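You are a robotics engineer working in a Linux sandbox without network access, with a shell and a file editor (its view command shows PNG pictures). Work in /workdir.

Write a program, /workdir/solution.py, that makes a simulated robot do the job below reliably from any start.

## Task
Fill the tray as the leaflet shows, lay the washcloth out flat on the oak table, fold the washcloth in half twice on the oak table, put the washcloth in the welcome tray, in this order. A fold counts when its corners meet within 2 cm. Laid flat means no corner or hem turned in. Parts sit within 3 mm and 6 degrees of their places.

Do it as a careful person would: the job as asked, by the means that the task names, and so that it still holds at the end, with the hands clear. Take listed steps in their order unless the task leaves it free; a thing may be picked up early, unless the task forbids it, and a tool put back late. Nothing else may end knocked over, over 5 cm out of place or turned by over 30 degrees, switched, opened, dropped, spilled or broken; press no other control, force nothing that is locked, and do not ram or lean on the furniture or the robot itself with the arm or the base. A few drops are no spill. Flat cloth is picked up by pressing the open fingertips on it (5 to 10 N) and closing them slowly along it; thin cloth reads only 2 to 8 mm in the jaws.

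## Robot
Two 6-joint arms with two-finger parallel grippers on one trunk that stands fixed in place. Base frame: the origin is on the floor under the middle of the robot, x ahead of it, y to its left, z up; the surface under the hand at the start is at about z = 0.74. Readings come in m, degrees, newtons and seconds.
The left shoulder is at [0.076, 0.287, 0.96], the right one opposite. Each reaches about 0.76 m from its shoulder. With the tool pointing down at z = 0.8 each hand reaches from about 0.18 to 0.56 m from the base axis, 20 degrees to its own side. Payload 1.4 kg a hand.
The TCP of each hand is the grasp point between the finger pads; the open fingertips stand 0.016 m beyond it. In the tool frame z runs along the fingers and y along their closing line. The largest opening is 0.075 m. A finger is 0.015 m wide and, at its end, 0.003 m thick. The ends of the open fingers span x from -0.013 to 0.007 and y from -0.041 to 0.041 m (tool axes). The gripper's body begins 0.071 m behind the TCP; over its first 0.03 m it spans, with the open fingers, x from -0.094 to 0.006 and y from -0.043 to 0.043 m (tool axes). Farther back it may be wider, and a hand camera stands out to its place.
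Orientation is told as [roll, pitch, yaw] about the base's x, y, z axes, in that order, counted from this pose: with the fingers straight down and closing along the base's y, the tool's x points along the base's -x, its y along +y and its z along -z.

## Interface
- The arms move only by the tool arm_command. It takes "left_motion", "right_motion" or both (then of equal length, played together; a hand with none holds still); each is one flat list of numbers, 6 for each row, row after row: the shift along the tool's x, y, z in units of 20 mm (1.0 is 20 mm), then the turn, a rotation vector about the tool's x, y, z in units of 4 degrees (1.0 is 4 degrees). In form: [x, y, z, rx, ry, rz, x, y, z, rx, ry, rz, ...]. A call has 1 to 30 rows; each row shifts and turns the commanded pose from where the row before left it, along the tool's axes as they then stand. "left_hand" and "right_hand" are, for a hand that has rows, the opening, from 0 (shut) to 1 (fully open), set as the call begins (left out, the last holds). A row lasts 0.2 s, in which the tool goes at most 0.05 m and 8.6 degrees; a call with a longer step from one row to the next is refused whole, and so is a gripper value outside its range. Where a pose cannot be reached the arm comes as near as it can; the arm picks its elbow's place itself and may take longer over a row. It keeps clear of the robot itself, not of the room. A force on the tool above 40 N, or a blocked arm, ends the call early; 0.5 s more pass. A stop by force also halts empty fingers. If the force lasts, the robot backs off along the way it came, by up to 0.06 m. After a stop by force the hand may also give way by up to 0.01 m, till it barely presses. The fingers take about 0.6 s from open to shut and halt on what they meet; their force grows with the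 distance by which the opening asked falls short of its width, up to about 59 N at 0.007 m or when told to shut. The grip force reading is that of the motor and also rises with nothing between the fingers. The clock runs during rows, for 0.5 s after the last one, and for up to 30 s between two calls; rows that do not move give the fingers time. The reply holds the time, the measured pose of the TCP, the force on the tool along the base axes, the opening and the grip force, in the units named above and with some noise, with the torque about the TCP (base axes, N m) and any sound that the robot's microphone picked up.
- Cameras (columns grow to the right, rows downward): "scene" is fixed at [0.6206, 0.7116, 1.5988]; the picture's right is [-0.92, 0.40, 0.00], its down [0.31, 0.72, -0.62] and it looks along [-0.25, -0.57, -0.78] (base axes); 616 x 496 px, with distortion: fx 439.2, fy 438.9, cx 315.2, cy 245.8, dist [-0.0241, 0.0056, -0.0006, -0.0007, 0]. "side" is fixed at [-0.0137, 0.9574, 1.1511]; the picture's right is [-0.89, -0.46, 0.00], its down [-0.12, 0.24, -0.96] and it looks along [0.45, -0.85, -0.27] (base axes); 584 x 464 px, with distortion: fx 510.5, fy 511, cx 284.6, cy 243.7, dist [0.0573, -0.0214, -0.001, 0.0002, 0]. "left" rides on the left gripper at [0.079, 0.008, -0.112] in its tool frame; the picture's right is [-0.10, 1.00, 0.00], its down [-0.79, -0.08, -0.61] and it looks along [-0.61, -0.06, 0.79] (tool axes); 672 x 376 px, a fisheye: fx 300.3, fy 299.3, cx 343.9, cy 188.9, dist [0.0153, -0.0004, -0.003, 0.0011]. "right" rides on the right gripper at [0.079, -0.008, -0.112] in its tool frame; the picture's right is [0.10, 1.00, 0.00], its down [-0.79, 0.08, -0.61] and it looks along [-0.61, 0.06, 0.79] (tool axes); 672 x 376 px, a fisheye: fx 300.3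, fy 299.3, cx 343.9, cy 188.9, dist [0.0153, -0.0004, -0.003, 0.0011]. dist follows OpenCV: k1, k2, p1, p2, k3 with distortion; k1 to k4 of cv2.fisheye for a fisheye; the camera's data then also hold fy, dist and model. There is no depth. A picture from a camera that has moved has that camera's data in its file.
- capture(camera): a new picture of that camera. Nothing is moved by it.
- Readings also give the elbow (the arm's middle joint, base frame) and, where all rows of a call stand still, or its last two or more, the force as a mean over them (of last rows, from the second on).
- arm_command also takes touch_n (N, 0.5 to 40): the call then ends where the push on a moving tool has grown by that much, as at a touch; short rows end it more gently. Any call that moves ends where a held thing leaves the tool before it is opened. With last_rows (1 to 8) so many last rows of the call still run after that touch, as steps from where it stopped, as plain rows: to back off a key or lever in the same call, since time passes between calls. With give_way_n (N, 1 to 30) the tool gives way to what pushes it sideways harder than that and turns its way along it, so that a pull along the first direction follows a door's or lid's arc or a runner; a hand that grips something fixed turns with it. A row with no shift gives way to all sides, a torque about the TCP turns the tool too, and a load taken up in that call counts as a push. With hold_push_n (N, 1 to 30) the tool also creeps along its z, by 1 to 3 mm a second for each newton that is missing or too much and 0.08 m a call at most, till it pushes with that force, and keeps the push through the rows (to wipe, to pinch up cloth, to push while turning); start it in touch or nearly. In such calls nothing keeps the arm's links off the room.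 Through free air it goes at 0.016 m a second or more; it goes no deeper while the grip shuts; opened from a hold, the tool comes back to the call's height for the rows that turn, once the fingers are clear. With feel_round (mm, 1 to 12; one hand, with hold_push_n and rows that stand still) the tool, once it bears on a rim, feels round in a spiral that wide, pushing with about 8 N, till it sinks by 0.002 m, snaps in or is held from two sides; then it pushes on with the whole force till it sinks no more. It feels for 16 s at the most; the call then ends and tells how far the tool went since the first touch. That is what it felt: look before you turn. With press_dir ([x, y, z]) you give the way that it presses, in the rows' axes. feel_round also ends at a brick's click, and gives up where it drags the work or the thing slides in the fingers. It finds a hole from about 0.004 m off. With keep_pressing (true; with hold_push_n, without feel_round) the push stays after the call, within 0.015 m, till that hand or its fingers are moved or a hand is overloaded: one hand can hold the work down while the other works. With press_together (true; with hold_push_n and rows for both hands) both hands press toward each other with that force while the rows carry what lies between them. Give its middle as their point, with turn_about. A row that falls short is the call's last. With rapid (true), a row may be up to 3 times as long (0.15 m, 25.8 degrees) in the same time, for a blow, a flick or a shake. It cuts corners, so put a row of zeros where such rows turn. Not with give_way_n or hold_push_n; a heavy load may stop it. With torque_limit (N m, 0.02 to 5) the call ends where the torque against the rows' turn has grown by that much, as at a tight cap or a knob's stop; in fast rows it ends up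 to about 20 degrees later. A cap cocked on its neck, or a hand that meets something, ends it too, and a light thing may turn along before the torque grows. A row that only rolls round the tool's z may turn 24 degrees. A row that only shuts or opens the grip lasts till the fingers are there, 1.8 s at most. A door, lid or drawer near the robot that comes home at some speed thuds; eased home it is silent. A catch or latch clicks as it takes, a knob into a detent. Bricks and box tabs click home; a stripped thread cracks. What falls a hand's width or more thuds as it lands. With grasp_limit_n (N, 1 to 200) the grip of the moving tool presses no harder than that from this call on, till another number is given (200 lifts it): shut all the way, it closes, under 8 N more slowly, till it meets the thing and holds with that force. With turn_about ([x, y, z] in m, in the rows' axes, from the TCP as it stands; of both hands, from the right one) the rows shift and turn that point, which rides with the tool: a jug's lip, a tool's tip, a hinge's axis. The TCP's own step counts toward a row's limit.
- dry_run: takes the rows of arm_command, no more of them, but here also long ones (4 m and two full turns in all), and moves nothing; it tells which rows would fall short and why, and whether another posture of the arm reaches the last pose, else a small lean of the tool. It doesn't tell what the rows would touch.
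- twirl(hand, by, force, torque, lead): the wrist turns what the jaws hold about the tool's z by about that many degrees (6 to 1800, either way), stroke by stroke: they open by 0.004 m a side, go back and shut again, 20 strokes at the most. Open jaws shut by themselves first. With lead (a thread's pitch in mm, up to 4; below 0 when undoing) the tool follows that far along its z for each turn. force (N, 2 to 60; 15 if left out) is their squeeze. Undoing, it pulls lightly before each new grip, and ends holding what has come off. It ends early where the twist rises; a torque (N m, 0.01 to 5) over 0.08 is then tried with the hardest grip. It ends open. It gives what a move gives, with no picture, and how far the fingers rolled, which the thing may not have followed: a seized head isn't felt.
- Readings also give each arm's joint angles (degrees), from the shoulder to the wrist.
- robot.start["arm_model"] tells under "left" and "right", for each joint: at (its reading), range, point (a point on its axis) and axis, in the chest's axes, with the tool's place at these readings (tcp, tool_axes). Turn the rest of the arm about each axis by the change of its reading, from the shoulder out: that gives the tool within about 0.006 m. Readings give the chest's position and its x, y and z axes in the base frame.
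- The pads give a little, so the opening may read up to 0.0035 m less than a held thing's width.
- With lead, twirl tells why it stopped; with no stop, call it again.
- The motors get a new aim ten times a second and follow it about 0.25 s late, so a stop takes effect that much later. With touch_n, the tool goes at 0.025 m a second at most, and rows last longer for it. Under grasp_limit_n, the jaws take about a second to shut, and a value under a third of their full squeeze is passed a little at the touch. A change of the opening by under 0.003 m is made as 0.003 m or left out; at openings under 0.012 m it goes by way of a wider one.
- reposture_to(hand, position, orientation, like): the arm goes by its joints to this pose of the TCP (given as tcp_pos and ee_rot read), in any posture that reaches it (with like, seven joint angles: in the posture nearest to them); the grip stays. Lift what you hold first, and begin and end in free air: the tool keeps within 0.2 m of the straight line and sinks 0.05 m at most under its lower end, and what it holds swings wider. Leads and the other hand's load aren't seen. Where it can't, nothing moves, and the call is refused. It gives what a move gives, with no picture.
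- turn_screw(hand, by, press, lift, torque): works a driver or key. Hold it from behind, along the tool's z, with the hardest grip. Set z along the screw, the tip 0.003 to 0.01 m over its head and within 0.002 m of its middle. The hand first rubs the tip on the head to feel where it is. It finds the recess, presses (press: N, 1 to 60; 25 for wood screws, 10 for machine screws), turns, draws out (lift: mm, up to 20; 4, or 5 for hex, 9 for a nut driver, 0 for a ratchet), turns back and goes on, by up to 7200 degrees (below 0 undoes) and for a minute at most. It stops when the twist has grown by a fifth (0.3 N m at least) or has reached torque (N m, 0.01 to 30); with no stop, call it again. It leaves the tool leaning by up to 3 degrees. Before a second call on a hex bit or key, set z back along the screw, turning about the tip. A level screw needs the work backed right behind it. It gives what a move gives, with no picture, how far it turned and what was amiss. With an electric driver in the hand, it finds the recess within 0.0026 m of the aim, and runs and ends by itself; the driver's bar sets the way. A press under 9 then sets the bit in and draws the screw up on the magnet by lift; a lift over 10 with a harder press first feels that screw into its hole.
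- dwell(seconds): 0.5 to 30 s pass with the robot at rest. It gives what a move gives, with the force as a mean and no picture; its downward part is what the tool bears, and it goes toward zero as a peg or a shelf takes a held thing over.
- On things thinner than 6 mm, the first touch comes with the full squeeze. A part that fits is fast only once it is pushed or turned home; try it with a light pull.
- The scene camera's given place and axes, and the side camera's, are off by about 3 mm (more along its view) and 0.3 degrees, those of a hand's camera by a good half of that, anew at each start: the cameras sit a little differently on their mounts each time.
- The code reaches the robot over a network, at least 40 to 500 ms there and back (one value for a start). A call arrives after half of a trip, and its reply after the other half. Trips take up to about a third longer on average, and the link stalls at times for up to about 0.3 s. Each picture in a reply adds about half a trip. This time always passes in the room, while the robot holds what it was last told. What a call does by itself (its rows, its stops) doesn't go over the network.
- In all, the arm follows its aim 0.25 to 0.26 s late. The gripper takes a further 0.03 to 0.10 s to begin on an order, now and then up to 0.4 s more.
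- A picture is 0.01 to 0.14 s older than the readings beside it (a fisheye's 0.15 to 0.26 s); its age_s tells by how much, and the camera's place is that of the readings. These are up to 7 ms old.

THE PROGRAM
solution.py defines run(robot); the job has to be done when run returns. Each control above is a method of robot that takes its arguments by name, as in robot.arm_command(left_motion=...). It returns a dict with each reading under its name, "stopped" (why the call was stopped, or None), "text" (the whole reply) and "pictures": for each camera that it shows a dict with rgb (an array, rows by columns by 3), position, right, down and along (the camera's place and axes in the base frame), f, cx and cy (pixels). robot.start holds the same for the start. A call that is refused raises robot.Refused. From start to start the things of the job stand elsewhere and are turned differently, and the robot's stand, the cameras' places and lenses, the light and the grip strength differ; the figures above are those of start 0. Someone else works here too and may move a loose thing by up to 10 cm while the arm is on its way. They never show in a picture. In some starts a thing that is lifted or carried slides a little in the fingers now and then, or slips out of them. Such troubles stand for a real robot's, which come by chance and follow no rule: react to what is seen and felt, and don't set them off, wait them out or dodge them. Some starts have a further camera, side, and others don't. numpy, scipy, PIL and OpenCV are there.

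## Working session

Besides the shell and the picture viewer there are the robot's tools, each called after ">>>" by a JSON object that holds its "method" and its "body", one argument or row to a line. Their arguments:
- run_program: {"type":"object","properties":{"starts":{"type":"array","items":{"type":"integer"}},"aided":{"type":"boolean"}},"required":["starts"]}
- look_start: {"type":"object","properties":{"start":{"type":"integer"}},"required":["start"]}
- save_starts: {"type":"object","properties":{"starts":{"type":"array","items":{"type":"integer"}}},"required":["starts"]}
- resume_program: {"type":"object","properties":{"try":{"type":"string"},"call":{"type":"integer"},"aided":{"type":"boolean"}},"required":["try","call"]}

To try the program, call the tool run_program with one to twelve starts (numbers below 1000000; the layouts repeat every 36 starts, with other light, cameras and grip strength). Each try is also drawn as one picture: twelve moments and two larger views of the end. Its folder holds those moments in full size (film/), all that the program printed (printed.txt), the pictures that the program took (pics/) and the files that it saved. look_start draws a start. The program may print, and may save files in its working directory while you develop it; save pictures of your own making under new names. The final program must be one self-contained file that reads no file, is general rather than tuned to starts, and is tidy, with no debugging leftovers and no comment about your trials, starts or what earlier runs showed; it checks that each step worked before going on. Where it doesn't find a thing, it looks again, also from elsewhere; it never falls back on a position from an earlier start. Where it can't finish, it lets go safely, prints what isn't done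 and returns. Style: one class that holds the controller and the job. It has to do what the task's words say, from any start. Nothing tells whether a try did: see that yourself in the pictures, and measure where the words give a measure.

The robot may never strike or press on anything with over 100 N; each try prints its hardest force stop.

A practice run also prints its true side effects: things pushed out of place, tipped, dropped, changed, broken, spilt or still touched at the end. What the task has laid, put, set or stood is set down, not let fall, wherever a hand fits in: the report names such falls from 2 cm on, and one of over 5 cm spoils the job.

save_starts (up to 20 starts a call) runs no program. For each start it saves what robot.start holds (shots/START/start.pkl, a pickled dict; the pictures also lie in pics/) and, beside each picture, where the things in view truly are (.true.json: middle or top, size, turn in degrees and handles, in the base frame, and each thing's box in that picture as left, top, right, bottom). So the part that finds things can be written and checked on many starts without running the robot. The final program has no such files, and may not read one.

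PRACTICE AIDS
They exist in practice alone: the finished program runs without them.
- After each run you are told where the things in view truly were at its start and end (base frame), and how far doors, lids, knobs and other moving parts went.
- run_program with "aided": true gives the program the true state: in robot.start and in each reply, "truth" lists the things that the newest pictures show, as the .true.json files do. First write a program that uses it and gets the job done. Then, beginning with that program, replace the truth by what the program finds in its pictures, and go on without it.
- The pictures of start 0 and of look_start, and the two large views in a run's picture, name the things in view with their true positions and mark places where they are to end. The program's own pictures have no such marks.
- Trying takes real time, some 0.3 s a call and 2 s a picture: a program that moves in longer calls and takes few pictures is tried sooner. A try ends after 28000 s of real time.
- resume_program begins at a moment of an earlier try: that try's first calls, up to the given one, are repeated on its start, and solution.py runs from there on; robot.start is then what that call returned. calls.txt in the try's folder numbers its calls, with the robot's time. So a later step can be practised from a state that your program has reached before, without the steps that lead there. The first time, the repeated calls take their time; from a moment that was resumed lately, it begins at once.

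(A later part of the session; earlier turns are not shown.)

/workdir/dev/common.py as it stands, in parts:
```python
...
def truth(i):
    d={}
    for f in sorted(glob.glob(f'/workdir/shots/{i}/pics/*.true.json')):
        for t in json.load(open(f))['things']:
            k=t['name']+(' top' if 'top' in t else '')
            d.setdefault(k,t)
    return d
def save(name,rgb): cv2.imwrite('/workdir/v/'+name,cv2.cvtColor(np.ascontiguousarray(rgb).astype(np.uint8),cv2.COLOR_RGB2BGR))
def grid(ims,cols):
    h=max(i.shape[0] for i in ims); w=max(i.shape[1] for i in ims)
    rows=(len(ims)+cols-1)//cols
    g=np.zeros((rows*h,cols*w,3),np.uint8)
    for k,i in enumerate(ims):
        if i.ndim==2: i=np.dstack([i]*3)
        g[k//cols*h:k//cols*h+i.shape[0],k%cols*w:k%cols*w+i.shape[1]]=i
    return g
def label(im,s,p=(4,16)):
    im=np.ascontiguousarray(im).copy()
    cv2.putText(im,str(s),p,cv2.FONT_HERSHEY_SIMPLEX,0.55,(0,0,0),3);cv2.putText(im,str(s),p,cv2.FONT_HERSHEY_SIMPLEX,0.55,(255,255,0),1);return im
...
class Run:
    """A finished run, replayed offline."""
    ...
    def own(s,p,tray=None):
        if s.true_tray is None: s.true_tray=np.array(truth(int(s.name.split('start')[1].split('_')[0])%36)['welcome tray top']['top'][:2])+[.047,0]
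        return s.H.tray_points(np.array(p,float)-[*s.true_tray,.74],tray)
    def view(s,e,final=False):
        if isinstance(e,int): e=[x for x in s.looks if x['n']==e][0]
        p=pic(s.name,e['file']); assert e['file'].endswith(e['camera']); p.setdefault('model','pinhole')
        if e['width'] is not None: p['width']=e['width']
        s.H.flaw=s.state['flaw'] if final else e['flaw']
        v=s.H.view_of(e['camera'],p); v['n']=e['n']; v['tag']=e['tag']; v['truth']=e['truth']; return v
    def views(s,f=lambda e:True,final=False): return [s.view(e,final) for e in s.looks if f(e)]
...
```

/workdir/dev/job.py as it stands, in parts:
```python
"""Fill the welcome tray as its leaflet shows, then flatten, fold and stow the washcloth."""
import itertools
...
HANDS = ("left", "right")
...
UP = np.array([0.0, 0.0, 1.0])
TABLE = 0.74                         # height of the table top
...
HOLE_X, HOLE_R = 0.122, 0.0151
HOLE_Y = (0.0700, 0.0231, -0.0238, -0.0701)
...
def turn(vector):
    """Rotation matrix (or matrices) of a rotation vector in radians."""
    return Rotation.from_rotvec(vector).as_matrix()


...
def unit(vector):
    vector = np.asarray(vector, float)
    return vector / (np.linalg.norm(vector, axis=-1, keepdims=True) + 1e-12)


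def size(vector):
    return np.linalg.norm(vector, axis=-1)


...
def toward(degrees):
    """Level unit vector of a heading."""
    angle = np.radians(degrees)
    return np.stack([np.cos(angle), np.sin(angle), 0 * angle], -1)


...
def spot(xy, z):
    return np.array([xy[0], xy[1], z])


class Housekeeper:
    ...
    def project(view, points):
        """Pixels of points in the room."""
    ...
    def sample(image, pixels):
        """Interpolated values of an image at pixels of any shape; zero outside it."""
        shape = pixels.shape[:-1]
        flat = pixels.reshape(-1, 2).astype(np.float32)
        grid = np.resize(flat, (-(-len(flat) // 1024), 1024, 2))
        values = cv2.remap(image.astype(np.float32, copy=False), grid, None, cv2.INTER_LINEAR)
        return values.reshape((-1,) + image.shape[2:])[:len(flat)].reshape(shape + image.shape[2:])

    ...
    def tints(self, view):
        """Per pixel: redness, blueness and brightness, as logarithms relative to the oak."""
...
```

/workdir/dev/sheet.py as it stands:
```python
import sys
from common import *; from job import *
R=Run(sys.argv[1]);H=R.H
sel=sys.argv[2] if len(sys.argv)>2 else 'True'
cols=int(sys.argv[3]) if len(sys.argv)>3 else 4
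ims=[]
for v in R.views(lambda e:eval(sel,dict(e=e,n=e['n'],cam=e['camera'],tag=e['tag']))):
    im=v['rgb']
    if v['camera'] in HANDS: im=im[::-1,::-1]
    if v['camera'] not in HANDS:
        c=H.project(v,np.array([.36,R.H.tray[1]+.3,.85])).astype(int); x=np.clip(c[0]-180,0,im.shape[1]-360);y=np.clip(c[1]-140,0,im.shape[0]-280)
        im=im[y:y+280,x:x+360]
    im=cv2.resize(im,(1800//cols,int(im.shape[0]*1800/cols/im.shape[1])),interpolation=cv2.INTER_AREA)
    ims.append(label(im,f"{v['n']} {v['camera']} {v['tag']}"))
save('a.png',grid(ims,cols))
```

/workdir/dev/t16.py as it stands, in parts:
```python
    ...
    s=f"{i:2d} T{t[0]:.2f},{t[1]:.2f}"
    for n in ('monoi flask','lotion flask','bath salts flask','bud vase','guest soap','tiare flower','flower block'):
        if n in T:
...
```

```bash
cd /workdir; cat $(ls -d runs/*/ | tail -1)notes.txt; cd dev; python3 sheet.py 017 "cam=='right' and n<52" 3
```

```text
[32 t=76] settled 1 [0.1 0.3 0.2] [-0.2  0.1 -0.1]
[34 t=79] shut right pos [ 0.4146 -0.3452  0.7886] aim-read [ 1.008   0.3729 -0.7707] F [0.6 0.9 0.7] w 28.8 gf 16.1 None
[35 t=79] off [ 0.0199 -0.0006  0.0443]
[46 t=94] settled 5 [-1.5 -0.3 -2.6] [-0.   0.3  0.1]
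[47 t=94] flask rel hole [-2. -1.  3.] 1 [0.38, -0.175, 0.751] [-0.4 -0.9 -1.5]
[47 t=94]  right pos [ 0.4886 -0.1109  0.8134] aim-read [2.1399 0.1642 0.4026] F [-0.3 -0.9 -1. ] w 28.8 gf 15.8 None
[48 t=96] pushed right pos [ 0.4896 -0.1106  0.7947] aim-read [ 1.022  -0.0993 -2.9474] F [ 0.9 -0.4  0.8] w 28.8 gf 16.2 None
[49 t=96] flask rel hole [ -1.  -0. -16.] 1 [0.38, -0.175, 0.751] [-0.5 -1.1 -0.8]
[52 t=101] settled 1 [-0.4 -0.1 -1.7] [-0.1  0.4 -0.1]
[53 t=101] flask rel hole [ 1. -0.  3.] 1 [0.38, -0.175, 0.751] [-0.9 -0.2 -1.4]
[53 t=101]  right pos [ 0.4916 -0.1107  0.8143] aim-read [3.0847 1.0431 0.233 ] F [-1.5 -1.5 -0.5] w 28.8 gf 16.3 None
[54 t=104] pushed right pos [ 0.4916 -0.1104  0.7949] aim-read [ 2.9692  0.6802 -2.416 ] F [ 0.5 -0.2  0.3] w 28.8 gf 16.5 None
[55 t=104] flask rel hole [  1.  -0. -16.] 1 [0.38, -0.175, 0.751] [-0.8 -0.5 -1.1]
[59 t=109] settled 2 [-0.5 -0.1  0.9] [-0.   0.2  0.1]
[60 t=109] flask rel hole [-2. -1.  6.] 1 [0.38, -0.175, 0.751] [-0.3 -0.8 -1. ]
[60 t=109]  right pos [ 0.4876 -0.1107  0.8169] aim-read [2.4831 1.5113 0.1823] F [-1.2 -1.2  0.1] w 28.8 gf 15.9 None
[61 t=112] pushed right pos [ 0.4893 -0.1091  0.7973] aim-read [ 0.6659 -0.1508 -2.2669] F [ 0.3 -0.2 -0.2] w 28.8 gf 16.7 None
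[62 t=112] flask rel hole [ -1.  -0. -13.] 1 [0.38, -0.175, 0.751] [-0.2 -1.3 -0.9]
[67 t=119] settled 3 [-0.2 -0.  -0.2] [-0.1  0.2  0.1]
[68 t=119] flask rel hole [-1.  2.  5.] 1 [0.38, -0.175, 0.751] [-0.8 -0.8 -1.4]
[68 t=119]  right pos [ 0.4898 -0.1086  0.8158] aim-read [ 3.1885  0.5225 -0.8638] F [-1.3 -0.8 -1. ] w 28.8 gf 16.5 None
[69 t=122] pushed right pos [ 0.4905 -0.1102  0.7953] aim-read [ 2.3722  2.1606 -2.3128] F [-0.2  0.3  0.4] w 28.8 gf 16.5 None
[70 t=122] flask rel hole [  0.   1. -15.] 1 [0.38, -0.175, 0.751] [-0.8 -0.2 -0.9]
[78 t=132] settled 5 [ 0.1  0.6 -0.8] [-0.2  0.1 -0. ]
[79 t=132] flask rel hole [ 0. -3.  5.] 0 [0.38, -0.175, 0.751] [-0.6 -0.5 -1.2]
[79 t=132]  right pos [ 0.4901 -0.113   0.8152] aim-read [ 1.6773 -0.2161 -1.3934] F [0.9 0.8 0.2] w 28.8 gf 16 None
[80 t=135] pushed right pos [ 0.4901 -0.1118  0.7948] aim-read [ 1.56   -1.481  -3.0435] F [-0.3 -0.6  0.4] w 28.8 gf 16.1 None
[81 t=135] flask rel hole [  0.  -1. -16.] 1 [0.38, -0.175, 0.751] [-0.7 -0.5 -1. ]
[85 t=140] settled 2 [ 0.4  0.1 -0.7] [-0.1  0.3 -0.1]
[86 t=140] flask rel hole [3. 1. 5.] 1 [0.38, -0.175, 0.751] [-1.   0.3 -1.6]
[86 t=140]  right pos [ 0.4944 -0.1105  0.8153] aim-read [ 4.2055 -1.4206  1.4816] F [-1.5 -1.  -0.4] w 28.8 gf 15.9 None
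[87 t=143] pushed right pos [ 0.501  -0.109   0.8094] aim-read [ -2.7071  -2.8845 -15.0665] F [-0.5 -0.5  5.3] w 28.8 gf 15.7 None
[88 t=143] flask rel hole [11.  3.  0.] 1 [0.38, -0.175, 0.751] [-1.   0.4 -0.9]
[93 t=150] settled 3 [-0.2 -0.3  1. ] [-0.1  0.4  0.1]
[94 t=150] flask rel hole [-5. -0.  6.] 1 [0.38, -0.175, 0.751] [-1.5  0.2 -1.4]
[94 t=150]  right pos [ 0.4858 -0.1109  0.817 ] aim-read [4.6977 0.1054 0.7178] F [-0.9  0.2 -0.5] w 28.8 gf 16.2 None
[95 t=152] pushed right pos [ 0.4891 -0.11    0.801 ] aim-read [ 1.2808 -0.8576 -5.5314] F [-0.7  0.3  0.1] w 28.8 gf 17 None
[96 t=152] flask rel hole [-1. -0. -9.] 1 [0.38, -0.175, 0.751] [-0.8 -0.7 -1.1]
```

View /workdir/v/a.png

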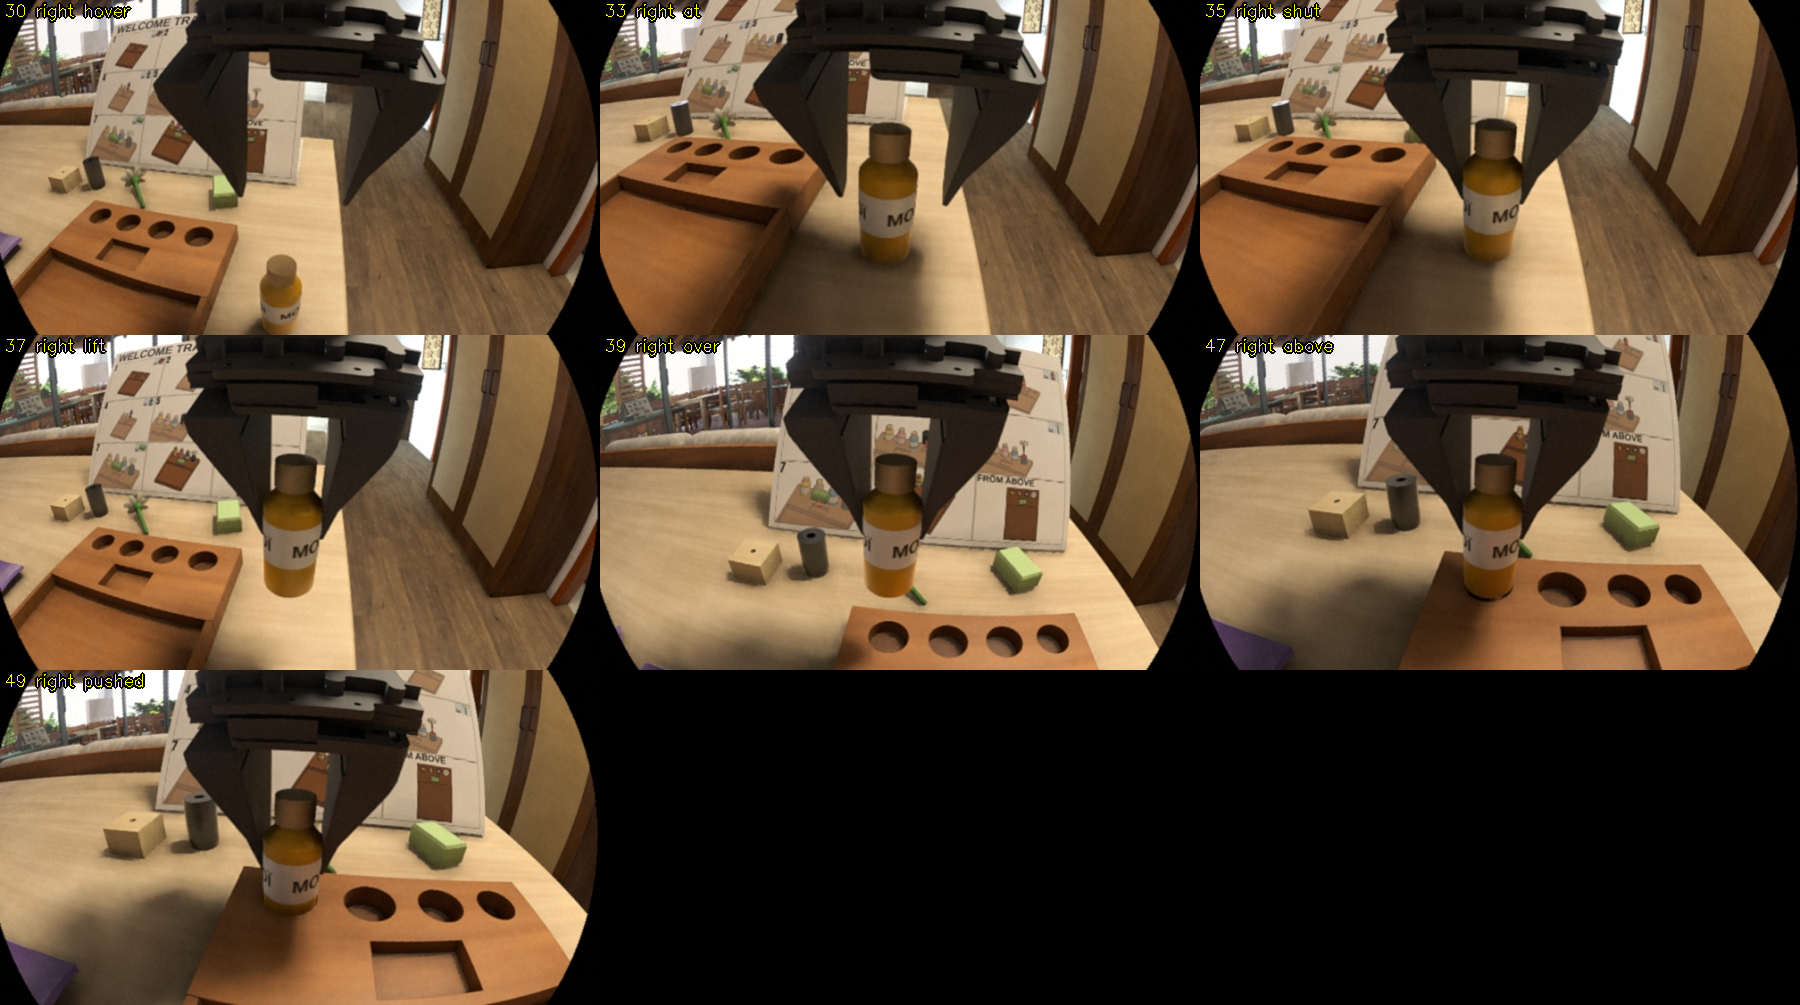

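```bash
cd /workdir/dev; cat > t17.py <<'E'
from common import *; from job import *
R=Run('017');H=R.H
T=truth(0)
def ring(c,z,r): return np.array(c)+z*UP+r*toward(np.arange(0,360,10.))
def crop(v,c,pts,k,half=110):
    p=H.project(v,c); M=np.array([[-k,0,half*2+k*p[0]],[0,-k,half*3+k*p[1]]])
    im=cv2.warpAffine((255*(v['rgb']/255.)**.7).astype(np.uint8),M,(half*4,half*6),flags=cv2.INTER_CUBIC)
    for q in H.project(v,pts): cv2.circle(im,(int(round(half*2+k*(p[0]-q[0]))),int(round(half*3+k*(p[1]-q[1])))),1,(0,255,255),-1)
    return im
ims=[]
v=R.view(33); c=R.own(T['monoi flask']['centre']); f=spot(c,TABLE)
prof=[(0,.0135),(.0015,.015),(.018,.015),(.042,.015),(.054,.015),(.064,.0095),(.078,.0095)]
ims.append(crop(v,c,np.concatenate([ring(f,z,r) for z,r in prof]),3.8))
ims.append(crop(v,c,np.zeros((0,3)),3.8))
v=R.view(47); c=R.own(T['bud vase']['centre']); f=spot(c,TABLE)
ims.append(crop(v,c,np.concatenate([ring(f,z,r) for z,r in [(0,.015),(.048,.015),(.048,.004)]]),7))
c=R.own(T['guest soap']['centre']); A=turn([0,0,np.radians(T['guest soap']['yaw'])])
ims.append(crop(v,c,c+np.array(list(itertools.product((-.026,.026),(-.016,.016),(-.012,.012))))@A.T,6))
save('a.png',grid(ims,4))
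for e in R.log:
    if 'leaflet' in (e.get('truth') or {}): print(e['truth']['leaflet']); break
for s in (0,21,24,15):
    R=Run(f'005_start{s}');H=R.H
    print(s,[e['truth']['leaflet'] for e in R.log if 'leaflet' in (e.get('truth') or {})][0]['centre'],R.true_tray)
    L=[]
    for v in R.views(lambda e:True):
        log=np.log(cv2.GaussianBlur(v['rgb'].astype(np.float32),(0,0),.7)+6); t=np.dstack([log[...,0]-log[...,1],log[...,2]-log[...,1],log[...,1]])
        L.append((v['camera'][0],*(t-H.tints(v))[0,0]))
    for cam in 'rl': print(cam,np.array([l[1:] for l in L if l[0]==cam]).T.round(2))
E
python3 t17.py
```

```text
{'name': 'leaflet', 'centre': [0.754, -0.125, 0.873], 'size': [0.42, 0.193, 0.265], 'yaw': -90.0, 'tilt': 0, 'foot_top_z': [0.74, 1.005]}
0 [0.754, -0.125, 0.873] [ 0.38  -0.175]
r [[ 0.18  0.18  0.18  0.18  0.17  0.18  0.12  0.18  0.18  0.18]
 [-0.3  -0.31 -0.31 -0.3  -0.27 -0.31 -0.19 -0.3  -0.31 -0.31]
 [ 5.22  5.14  5.21  5.26  5.15  5.02  5.14  5.15  5.24  5.16]]
l [[ 0.18  0.17  0.18  0.18  0.17  0.17  0.17  0.18  0.18  0.18  0.17  0.17]
 [-0.31 -0.31 -0.31 -0.31 -0.31 -0.31 -0.31 -0.3  -0.32 -0.3  -0.3  -0.3 ]
 [ 5.1   5.19  5.18  5.25  5.12  5.17  5.18  5.08  4.96  5.16  5.13  5.22]]
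21 [0.756, -0.079, 0.873] [ 0.38  -0.175]
r [[ 0.15  0.17  0.17  0.17  0.17  0.17  0.17  0.17  0.17  0.17]
 [-0.27 -0.3  -0.29 -0.29 -0.29 -0.29 -0.29 -0.28 -0.28 -0.29]
 [ 5.25  5.1   5.11  5.16  5.15  5.19  5.23  5.21  5.18  5.24]]
l [[ 0.22  0.24  0.24  0.23  0.24  0.24  0.23  0.24  0.24  0.23  0.23  0.24]
 [-0.3  -0.34 -0.33 -0.32 -0.34 -0.34 -0.33 -0.34 -0.35 -0.32 -0.32 -0.35]
 [ 5.14  5.08  5.08  5.19  5.07  5.02  5.12  5.07  5.03  5.12  5.09  5.01]]
24 [0.854, -0.125, 0.873] [ 0.48  -0.175]
r [[ 0.13  0.14  0.15  0.18  0.17  0.16  0.12  0.15  0.13  0.16]
 [-0.24 -0.24 -0.25 -0.26 -0.26 -0.25 -0.23 -0.24 -0.24 -0.26]
 [ 5.43  5.38  5.3   5.27  5.27  5.25  5.43  5.34  5.36  5.35]]
l [[ 0.15  0.16  0.17  0.16  0.13  0.13  0.14  0.15  0.13  0.13  0.13  0.16]
 [-0.25 -0.25 -0.26 -0.26 -0.24 -0.24 -0.25 -0.25 -0.23 -0.24 -0.23 -0.25]
 [ 5.31  5.3   5.28  5.32  5.34  5.32  5.37  5.34  5.28  5.33  5.4   5.3 ]]
15 [0.748, -0.25, 0.873] [ 0.38  -0.325]
r [[ 0.12  0.12  0.11  0.13  0.12  0.12  0.11  0.13  0.12  0.13]
 [-0.21 -0.21 -0.21 -0.22 -0.2  -0.21 -0.21 -0.21 -0.2  -0.21]
 [ 5.39  5.37  5.44  5.28  5.39  5.41  5.3   5.37  5.4   5.34]]
l [[ 0.14  0.12  0.14  0.14  0.14  0.15  0.14  0.14  0.15  0.11  0.12  0.14]
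 [-0.23 -0.22 -0.22 -0.23 -0.22 -0.23 -0.22 -0.22 -0.22 -0.22 -0.21 -0.23]
 [ 5.29  5.4   5.34  5.4   5.23  5.2   5.33  5.35  5.3   5.45  5.43  5.38]]
```

View /workdir/v/a.png

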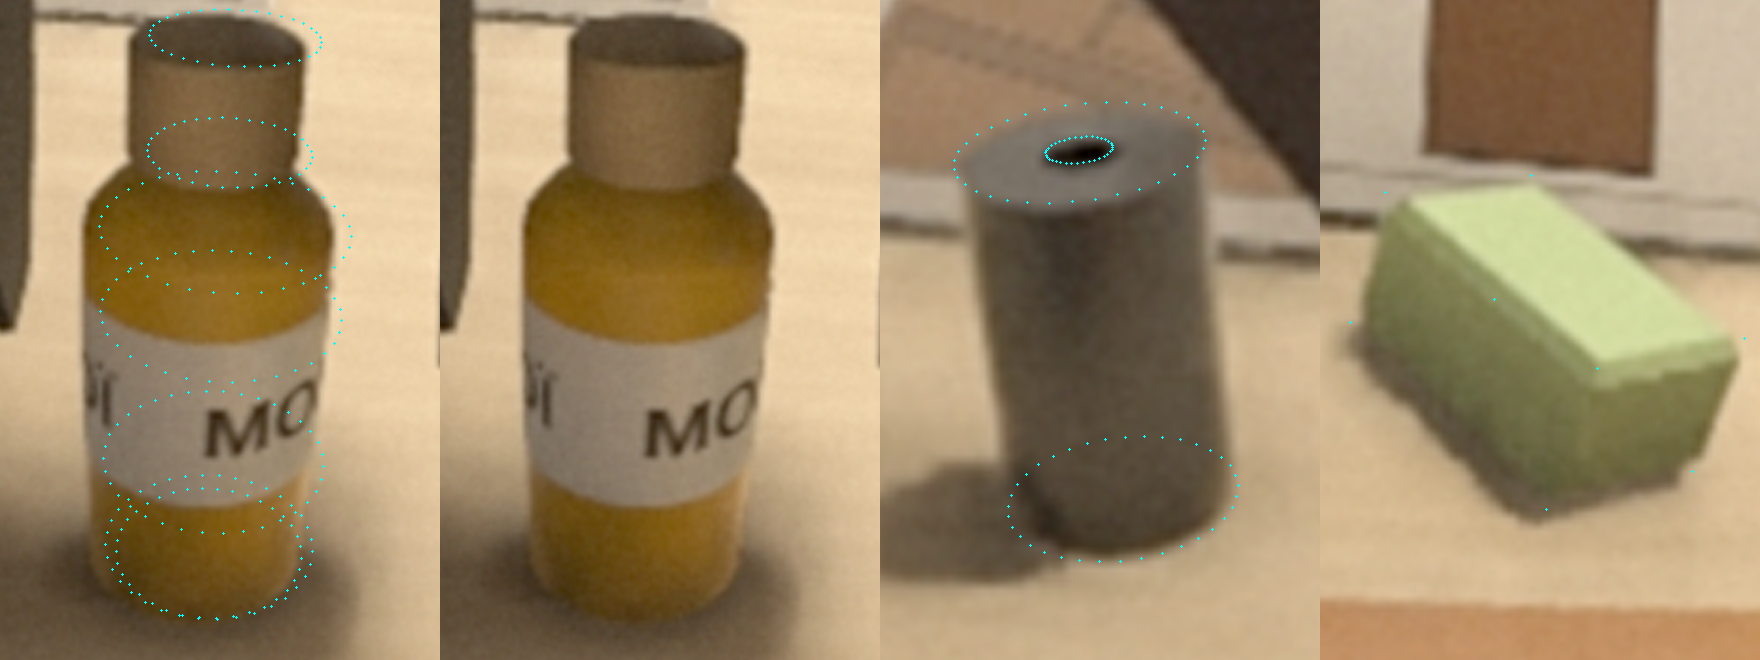

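```bash
cd /workdir/dev; cat > t18.py <<'E'
from common import *; from job import *
import matplotlib; matplotlib.use('Agg'); import matplotlib.pyplot as plt
D={}
def add(n,H,v,pts,nor=None):
    pts=np.array(pts); 
    if nor is not None: pts=pts[(unit(v['place']-pts)*nor).sum(1)>.5]
    if not len(pts): return
    px=H.project(v,pts); ok=H.sample(v['free'],px)>.99
    D.setdefault(n,[]).append(H.sample(H.tints(v),px)[ok])
def go(H,v,T,own):
    o=toward(np.arange(0,360,20.))
    for n in ('monoi flask','lotion flask','bath salts flask','bud vase'):
        if n not in T: continue
        f=spot(own(T[n]['centre']),TABLE)
        if size(f-v['place'])>.55: continue
        for z in ((.008,.015,.052) if 'flask' in n else (.01,.025,.04)): add(n,H,v,f+z*UP+.015*o,o)
        if n=='bud vase': add(n,H,v,f+.048*UP+.01*o[::3])
    if 'guest soap' in T:
        c=own(T['guest soap']['centre']);A=turn([0,0,np.radians(T['guest soap']['yaw'])])
        if size(c-v['place'])<.55:
          for nn in np.r_[np.eye(3),-np.eye(3)]:
            p=(nn+.4*np.random.uniform(-1,1,(5,3))*(1-abs(nn)))*[.026,.016,.012]
            add('soap',H,v,c+p@A.T,A@nn)
    t=np.array(T['welcome tray top']['top'])+[.047,0,0]; t=spot(own(t),TABLE)
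    add('teak',H,v,t+np.c_[np.random.uniform(-.13,.14,40),np.random.uniform(-.09,.09,40),np.full(40,.015)])
    add('hole',H,v,[t+[HOLE_X,y,.022] for y in HOLE_Y])
    add('cloth',H,v,own(T['washcloth']['centre'])+np.random.uniform(-.03,.03,(10,3))*[1,1,0])
    add('any',H,v,t+np.c_[np.random.uniform(-.25,.35,100),np.random.uniform(-.3,.5,100),np.zeros(100)])
    px=np.argwhere((H.tints(v)[...,0]<-.3)&(H.tints(v)[...,1]<.1)&v['free'])
for s in (0,21,24,15):
    R=Run(f'005_start{s}');H=R.H
    for v in R.views(lambda e:e['camera'] in HANDS,True): go(H,v,truth(s),R.own)
fig,ax=plt.subplots(1,2,figsize=(18,9))
for n,c in (('any','0.8'),('teak','peru'),('cloth','purple'),('hole','r'),('monoi flask','gold'),('lotion flask','hotpink'),('bath salts flask','b'),('bud vase','k'),('soap','lime')):
    d=np.concatenate(D[n]); ax[0].plot(d[:,0],d[:,1],'.',c=c,ms=3); ax[1].plot(d[:,1],d[:,2],'.',c=c,ms=3)
    print(n,len(d),np.percentile(d,[5,25,50,75,95],axis=0).T.round(2).tolist())
ax[0].grid();ax[1].grid();plt.tight_layout();plt.savefig('/workdir/v/a.png')
E
python3 t18.py
```

```text
Traceback (most recent call last):
  File "/workdir/dev/t18.py", line 2, in <module>
    import matplotlib; matplotlib.use('Agg'); import matplotlib.pyplot as plt
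    ^^^^^^^^^^^^^^^^^
ModuleNotFoundError: No module named 'matplotlib'
```

```bash
cd /workdir/dev; python3 - <<'E'
s=open('t18.py').read()
s=s.replace("import matplotlib; matplotlib.use('Agg'); import matplotlib.pyplot as plt\n","")
s=s[:s.index("fig,ax")]+'''
A=np.full((800,800,3),255,np.uint8);B=A.copy()
for g in np.arange(-3,3,.5):
    cv2.line(A,(int(400+g*280),0),(int(400+g*280),800),(220,220,220));cv2.line(A,(0,int(400-g*220)),(800,int(400-g*220)),(220,220,220))
    cv2.line(B,(int(400+g*220),0),(int(400+g*220),800),(220,220,220));cv2.line(B,(0,int(150-g*200)),(800,int(150-g*200)),(220,220,220))
for n,c in (('any',(170,170,170)),('teak',(200,120,60)),('cloth',(130,0,160)),('hole',(255,0,0)),('monoi flask',(230,200,0)),('lotion flask',(255,100,180)),('bath salts flask',(0,0,255)),('bud vase',(0,0,0)),('soap',(0,220,0))):
    d=np.concatenate(D[n])
    for r,b,l in d: cv2.circle(A,(int(400+r*280),int(400-b*220)),1,c,-1);cv2.circle(B,(int(400+b*220),int(150-l*200)),1,c,-1)
    print(n,len(d),np.percentile(d.astype(float),[5,25,50,75,95],axis=0).T.round(2).tolist())
save('a.png',np.hstack([label(A,'x red, y blue; grid .5'),label(B,'x blue, y bright')]))
'''
open('t18.py','w').write(s)
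E
python3 t18.py
```

```text
any 4006 [[-0.07, -0.0, 0.02, 0.18, 0.34], [-0.35, -0.13, -0.02, 0.01, 0.26], [-1.49, -0.66, -0.27, -0.01, 0.1]]
teak 2255 [[0.15, 0.21, 0.24, 0.28, 0.47], [-0.48, -0.29, -0.21, -0.14, -0.04], [-1.71, -0.68, -0.47, -0.35, -0.23]]
cloth 294 [[0.04, 0.11, 0.15, 0.17, 0.23], [0.48, 0.59, 0.65, 0.68, 0.74], [-1.81, -1.05, -0.76, -0.62, -0.45]]
hole 257 [[0.09, 0.21, 0.37, 0.58, 0.69], [-0.65, -0.46, -0.2, -0.05, 0.06], [-2.65, -2.34, -1.68, -1.03, -0.61]]
monoi flask 350 [[0.2, 0.25, 0.28, 0.31, 0.34], [-1.19, -0.97, -0.84, -0.64, -0.35], [-1.47, -1.11, -0.92, -0.75, -0.52]]
lotion flask 356 [[0.22, 0.42, 0.51, 0.56, 0.61], [-0.19, 0.02, 0.1, 0.19, 0.28], [-1.56, -1.3, -1.11, -0.94, -0.69]]
bath salts flask 362 [[-0.42, -0.32, -0.23, -0.12, 0.11], [0.0, 0.22, 0.31, 0.39, 0.49], [-1.62, -1.3, -1.14, -0.99, -0.71]]
bud vase 659 [[-0.11, -0.04, 0.02, 0.05, 0.12], [-0.12, -0.06, -0.03, 0.1, 0.21], [-1.54, -1.3, -1.15, -0.95, -0.67]]
soap 380 [[-0.24, -0.19, -0.14, -0.11, -0.02], [-0.4, -0.35, -0.29, -0.1, -0.03], [-1.1, -0.82, -0.63, 0.16, 0.23]]
```

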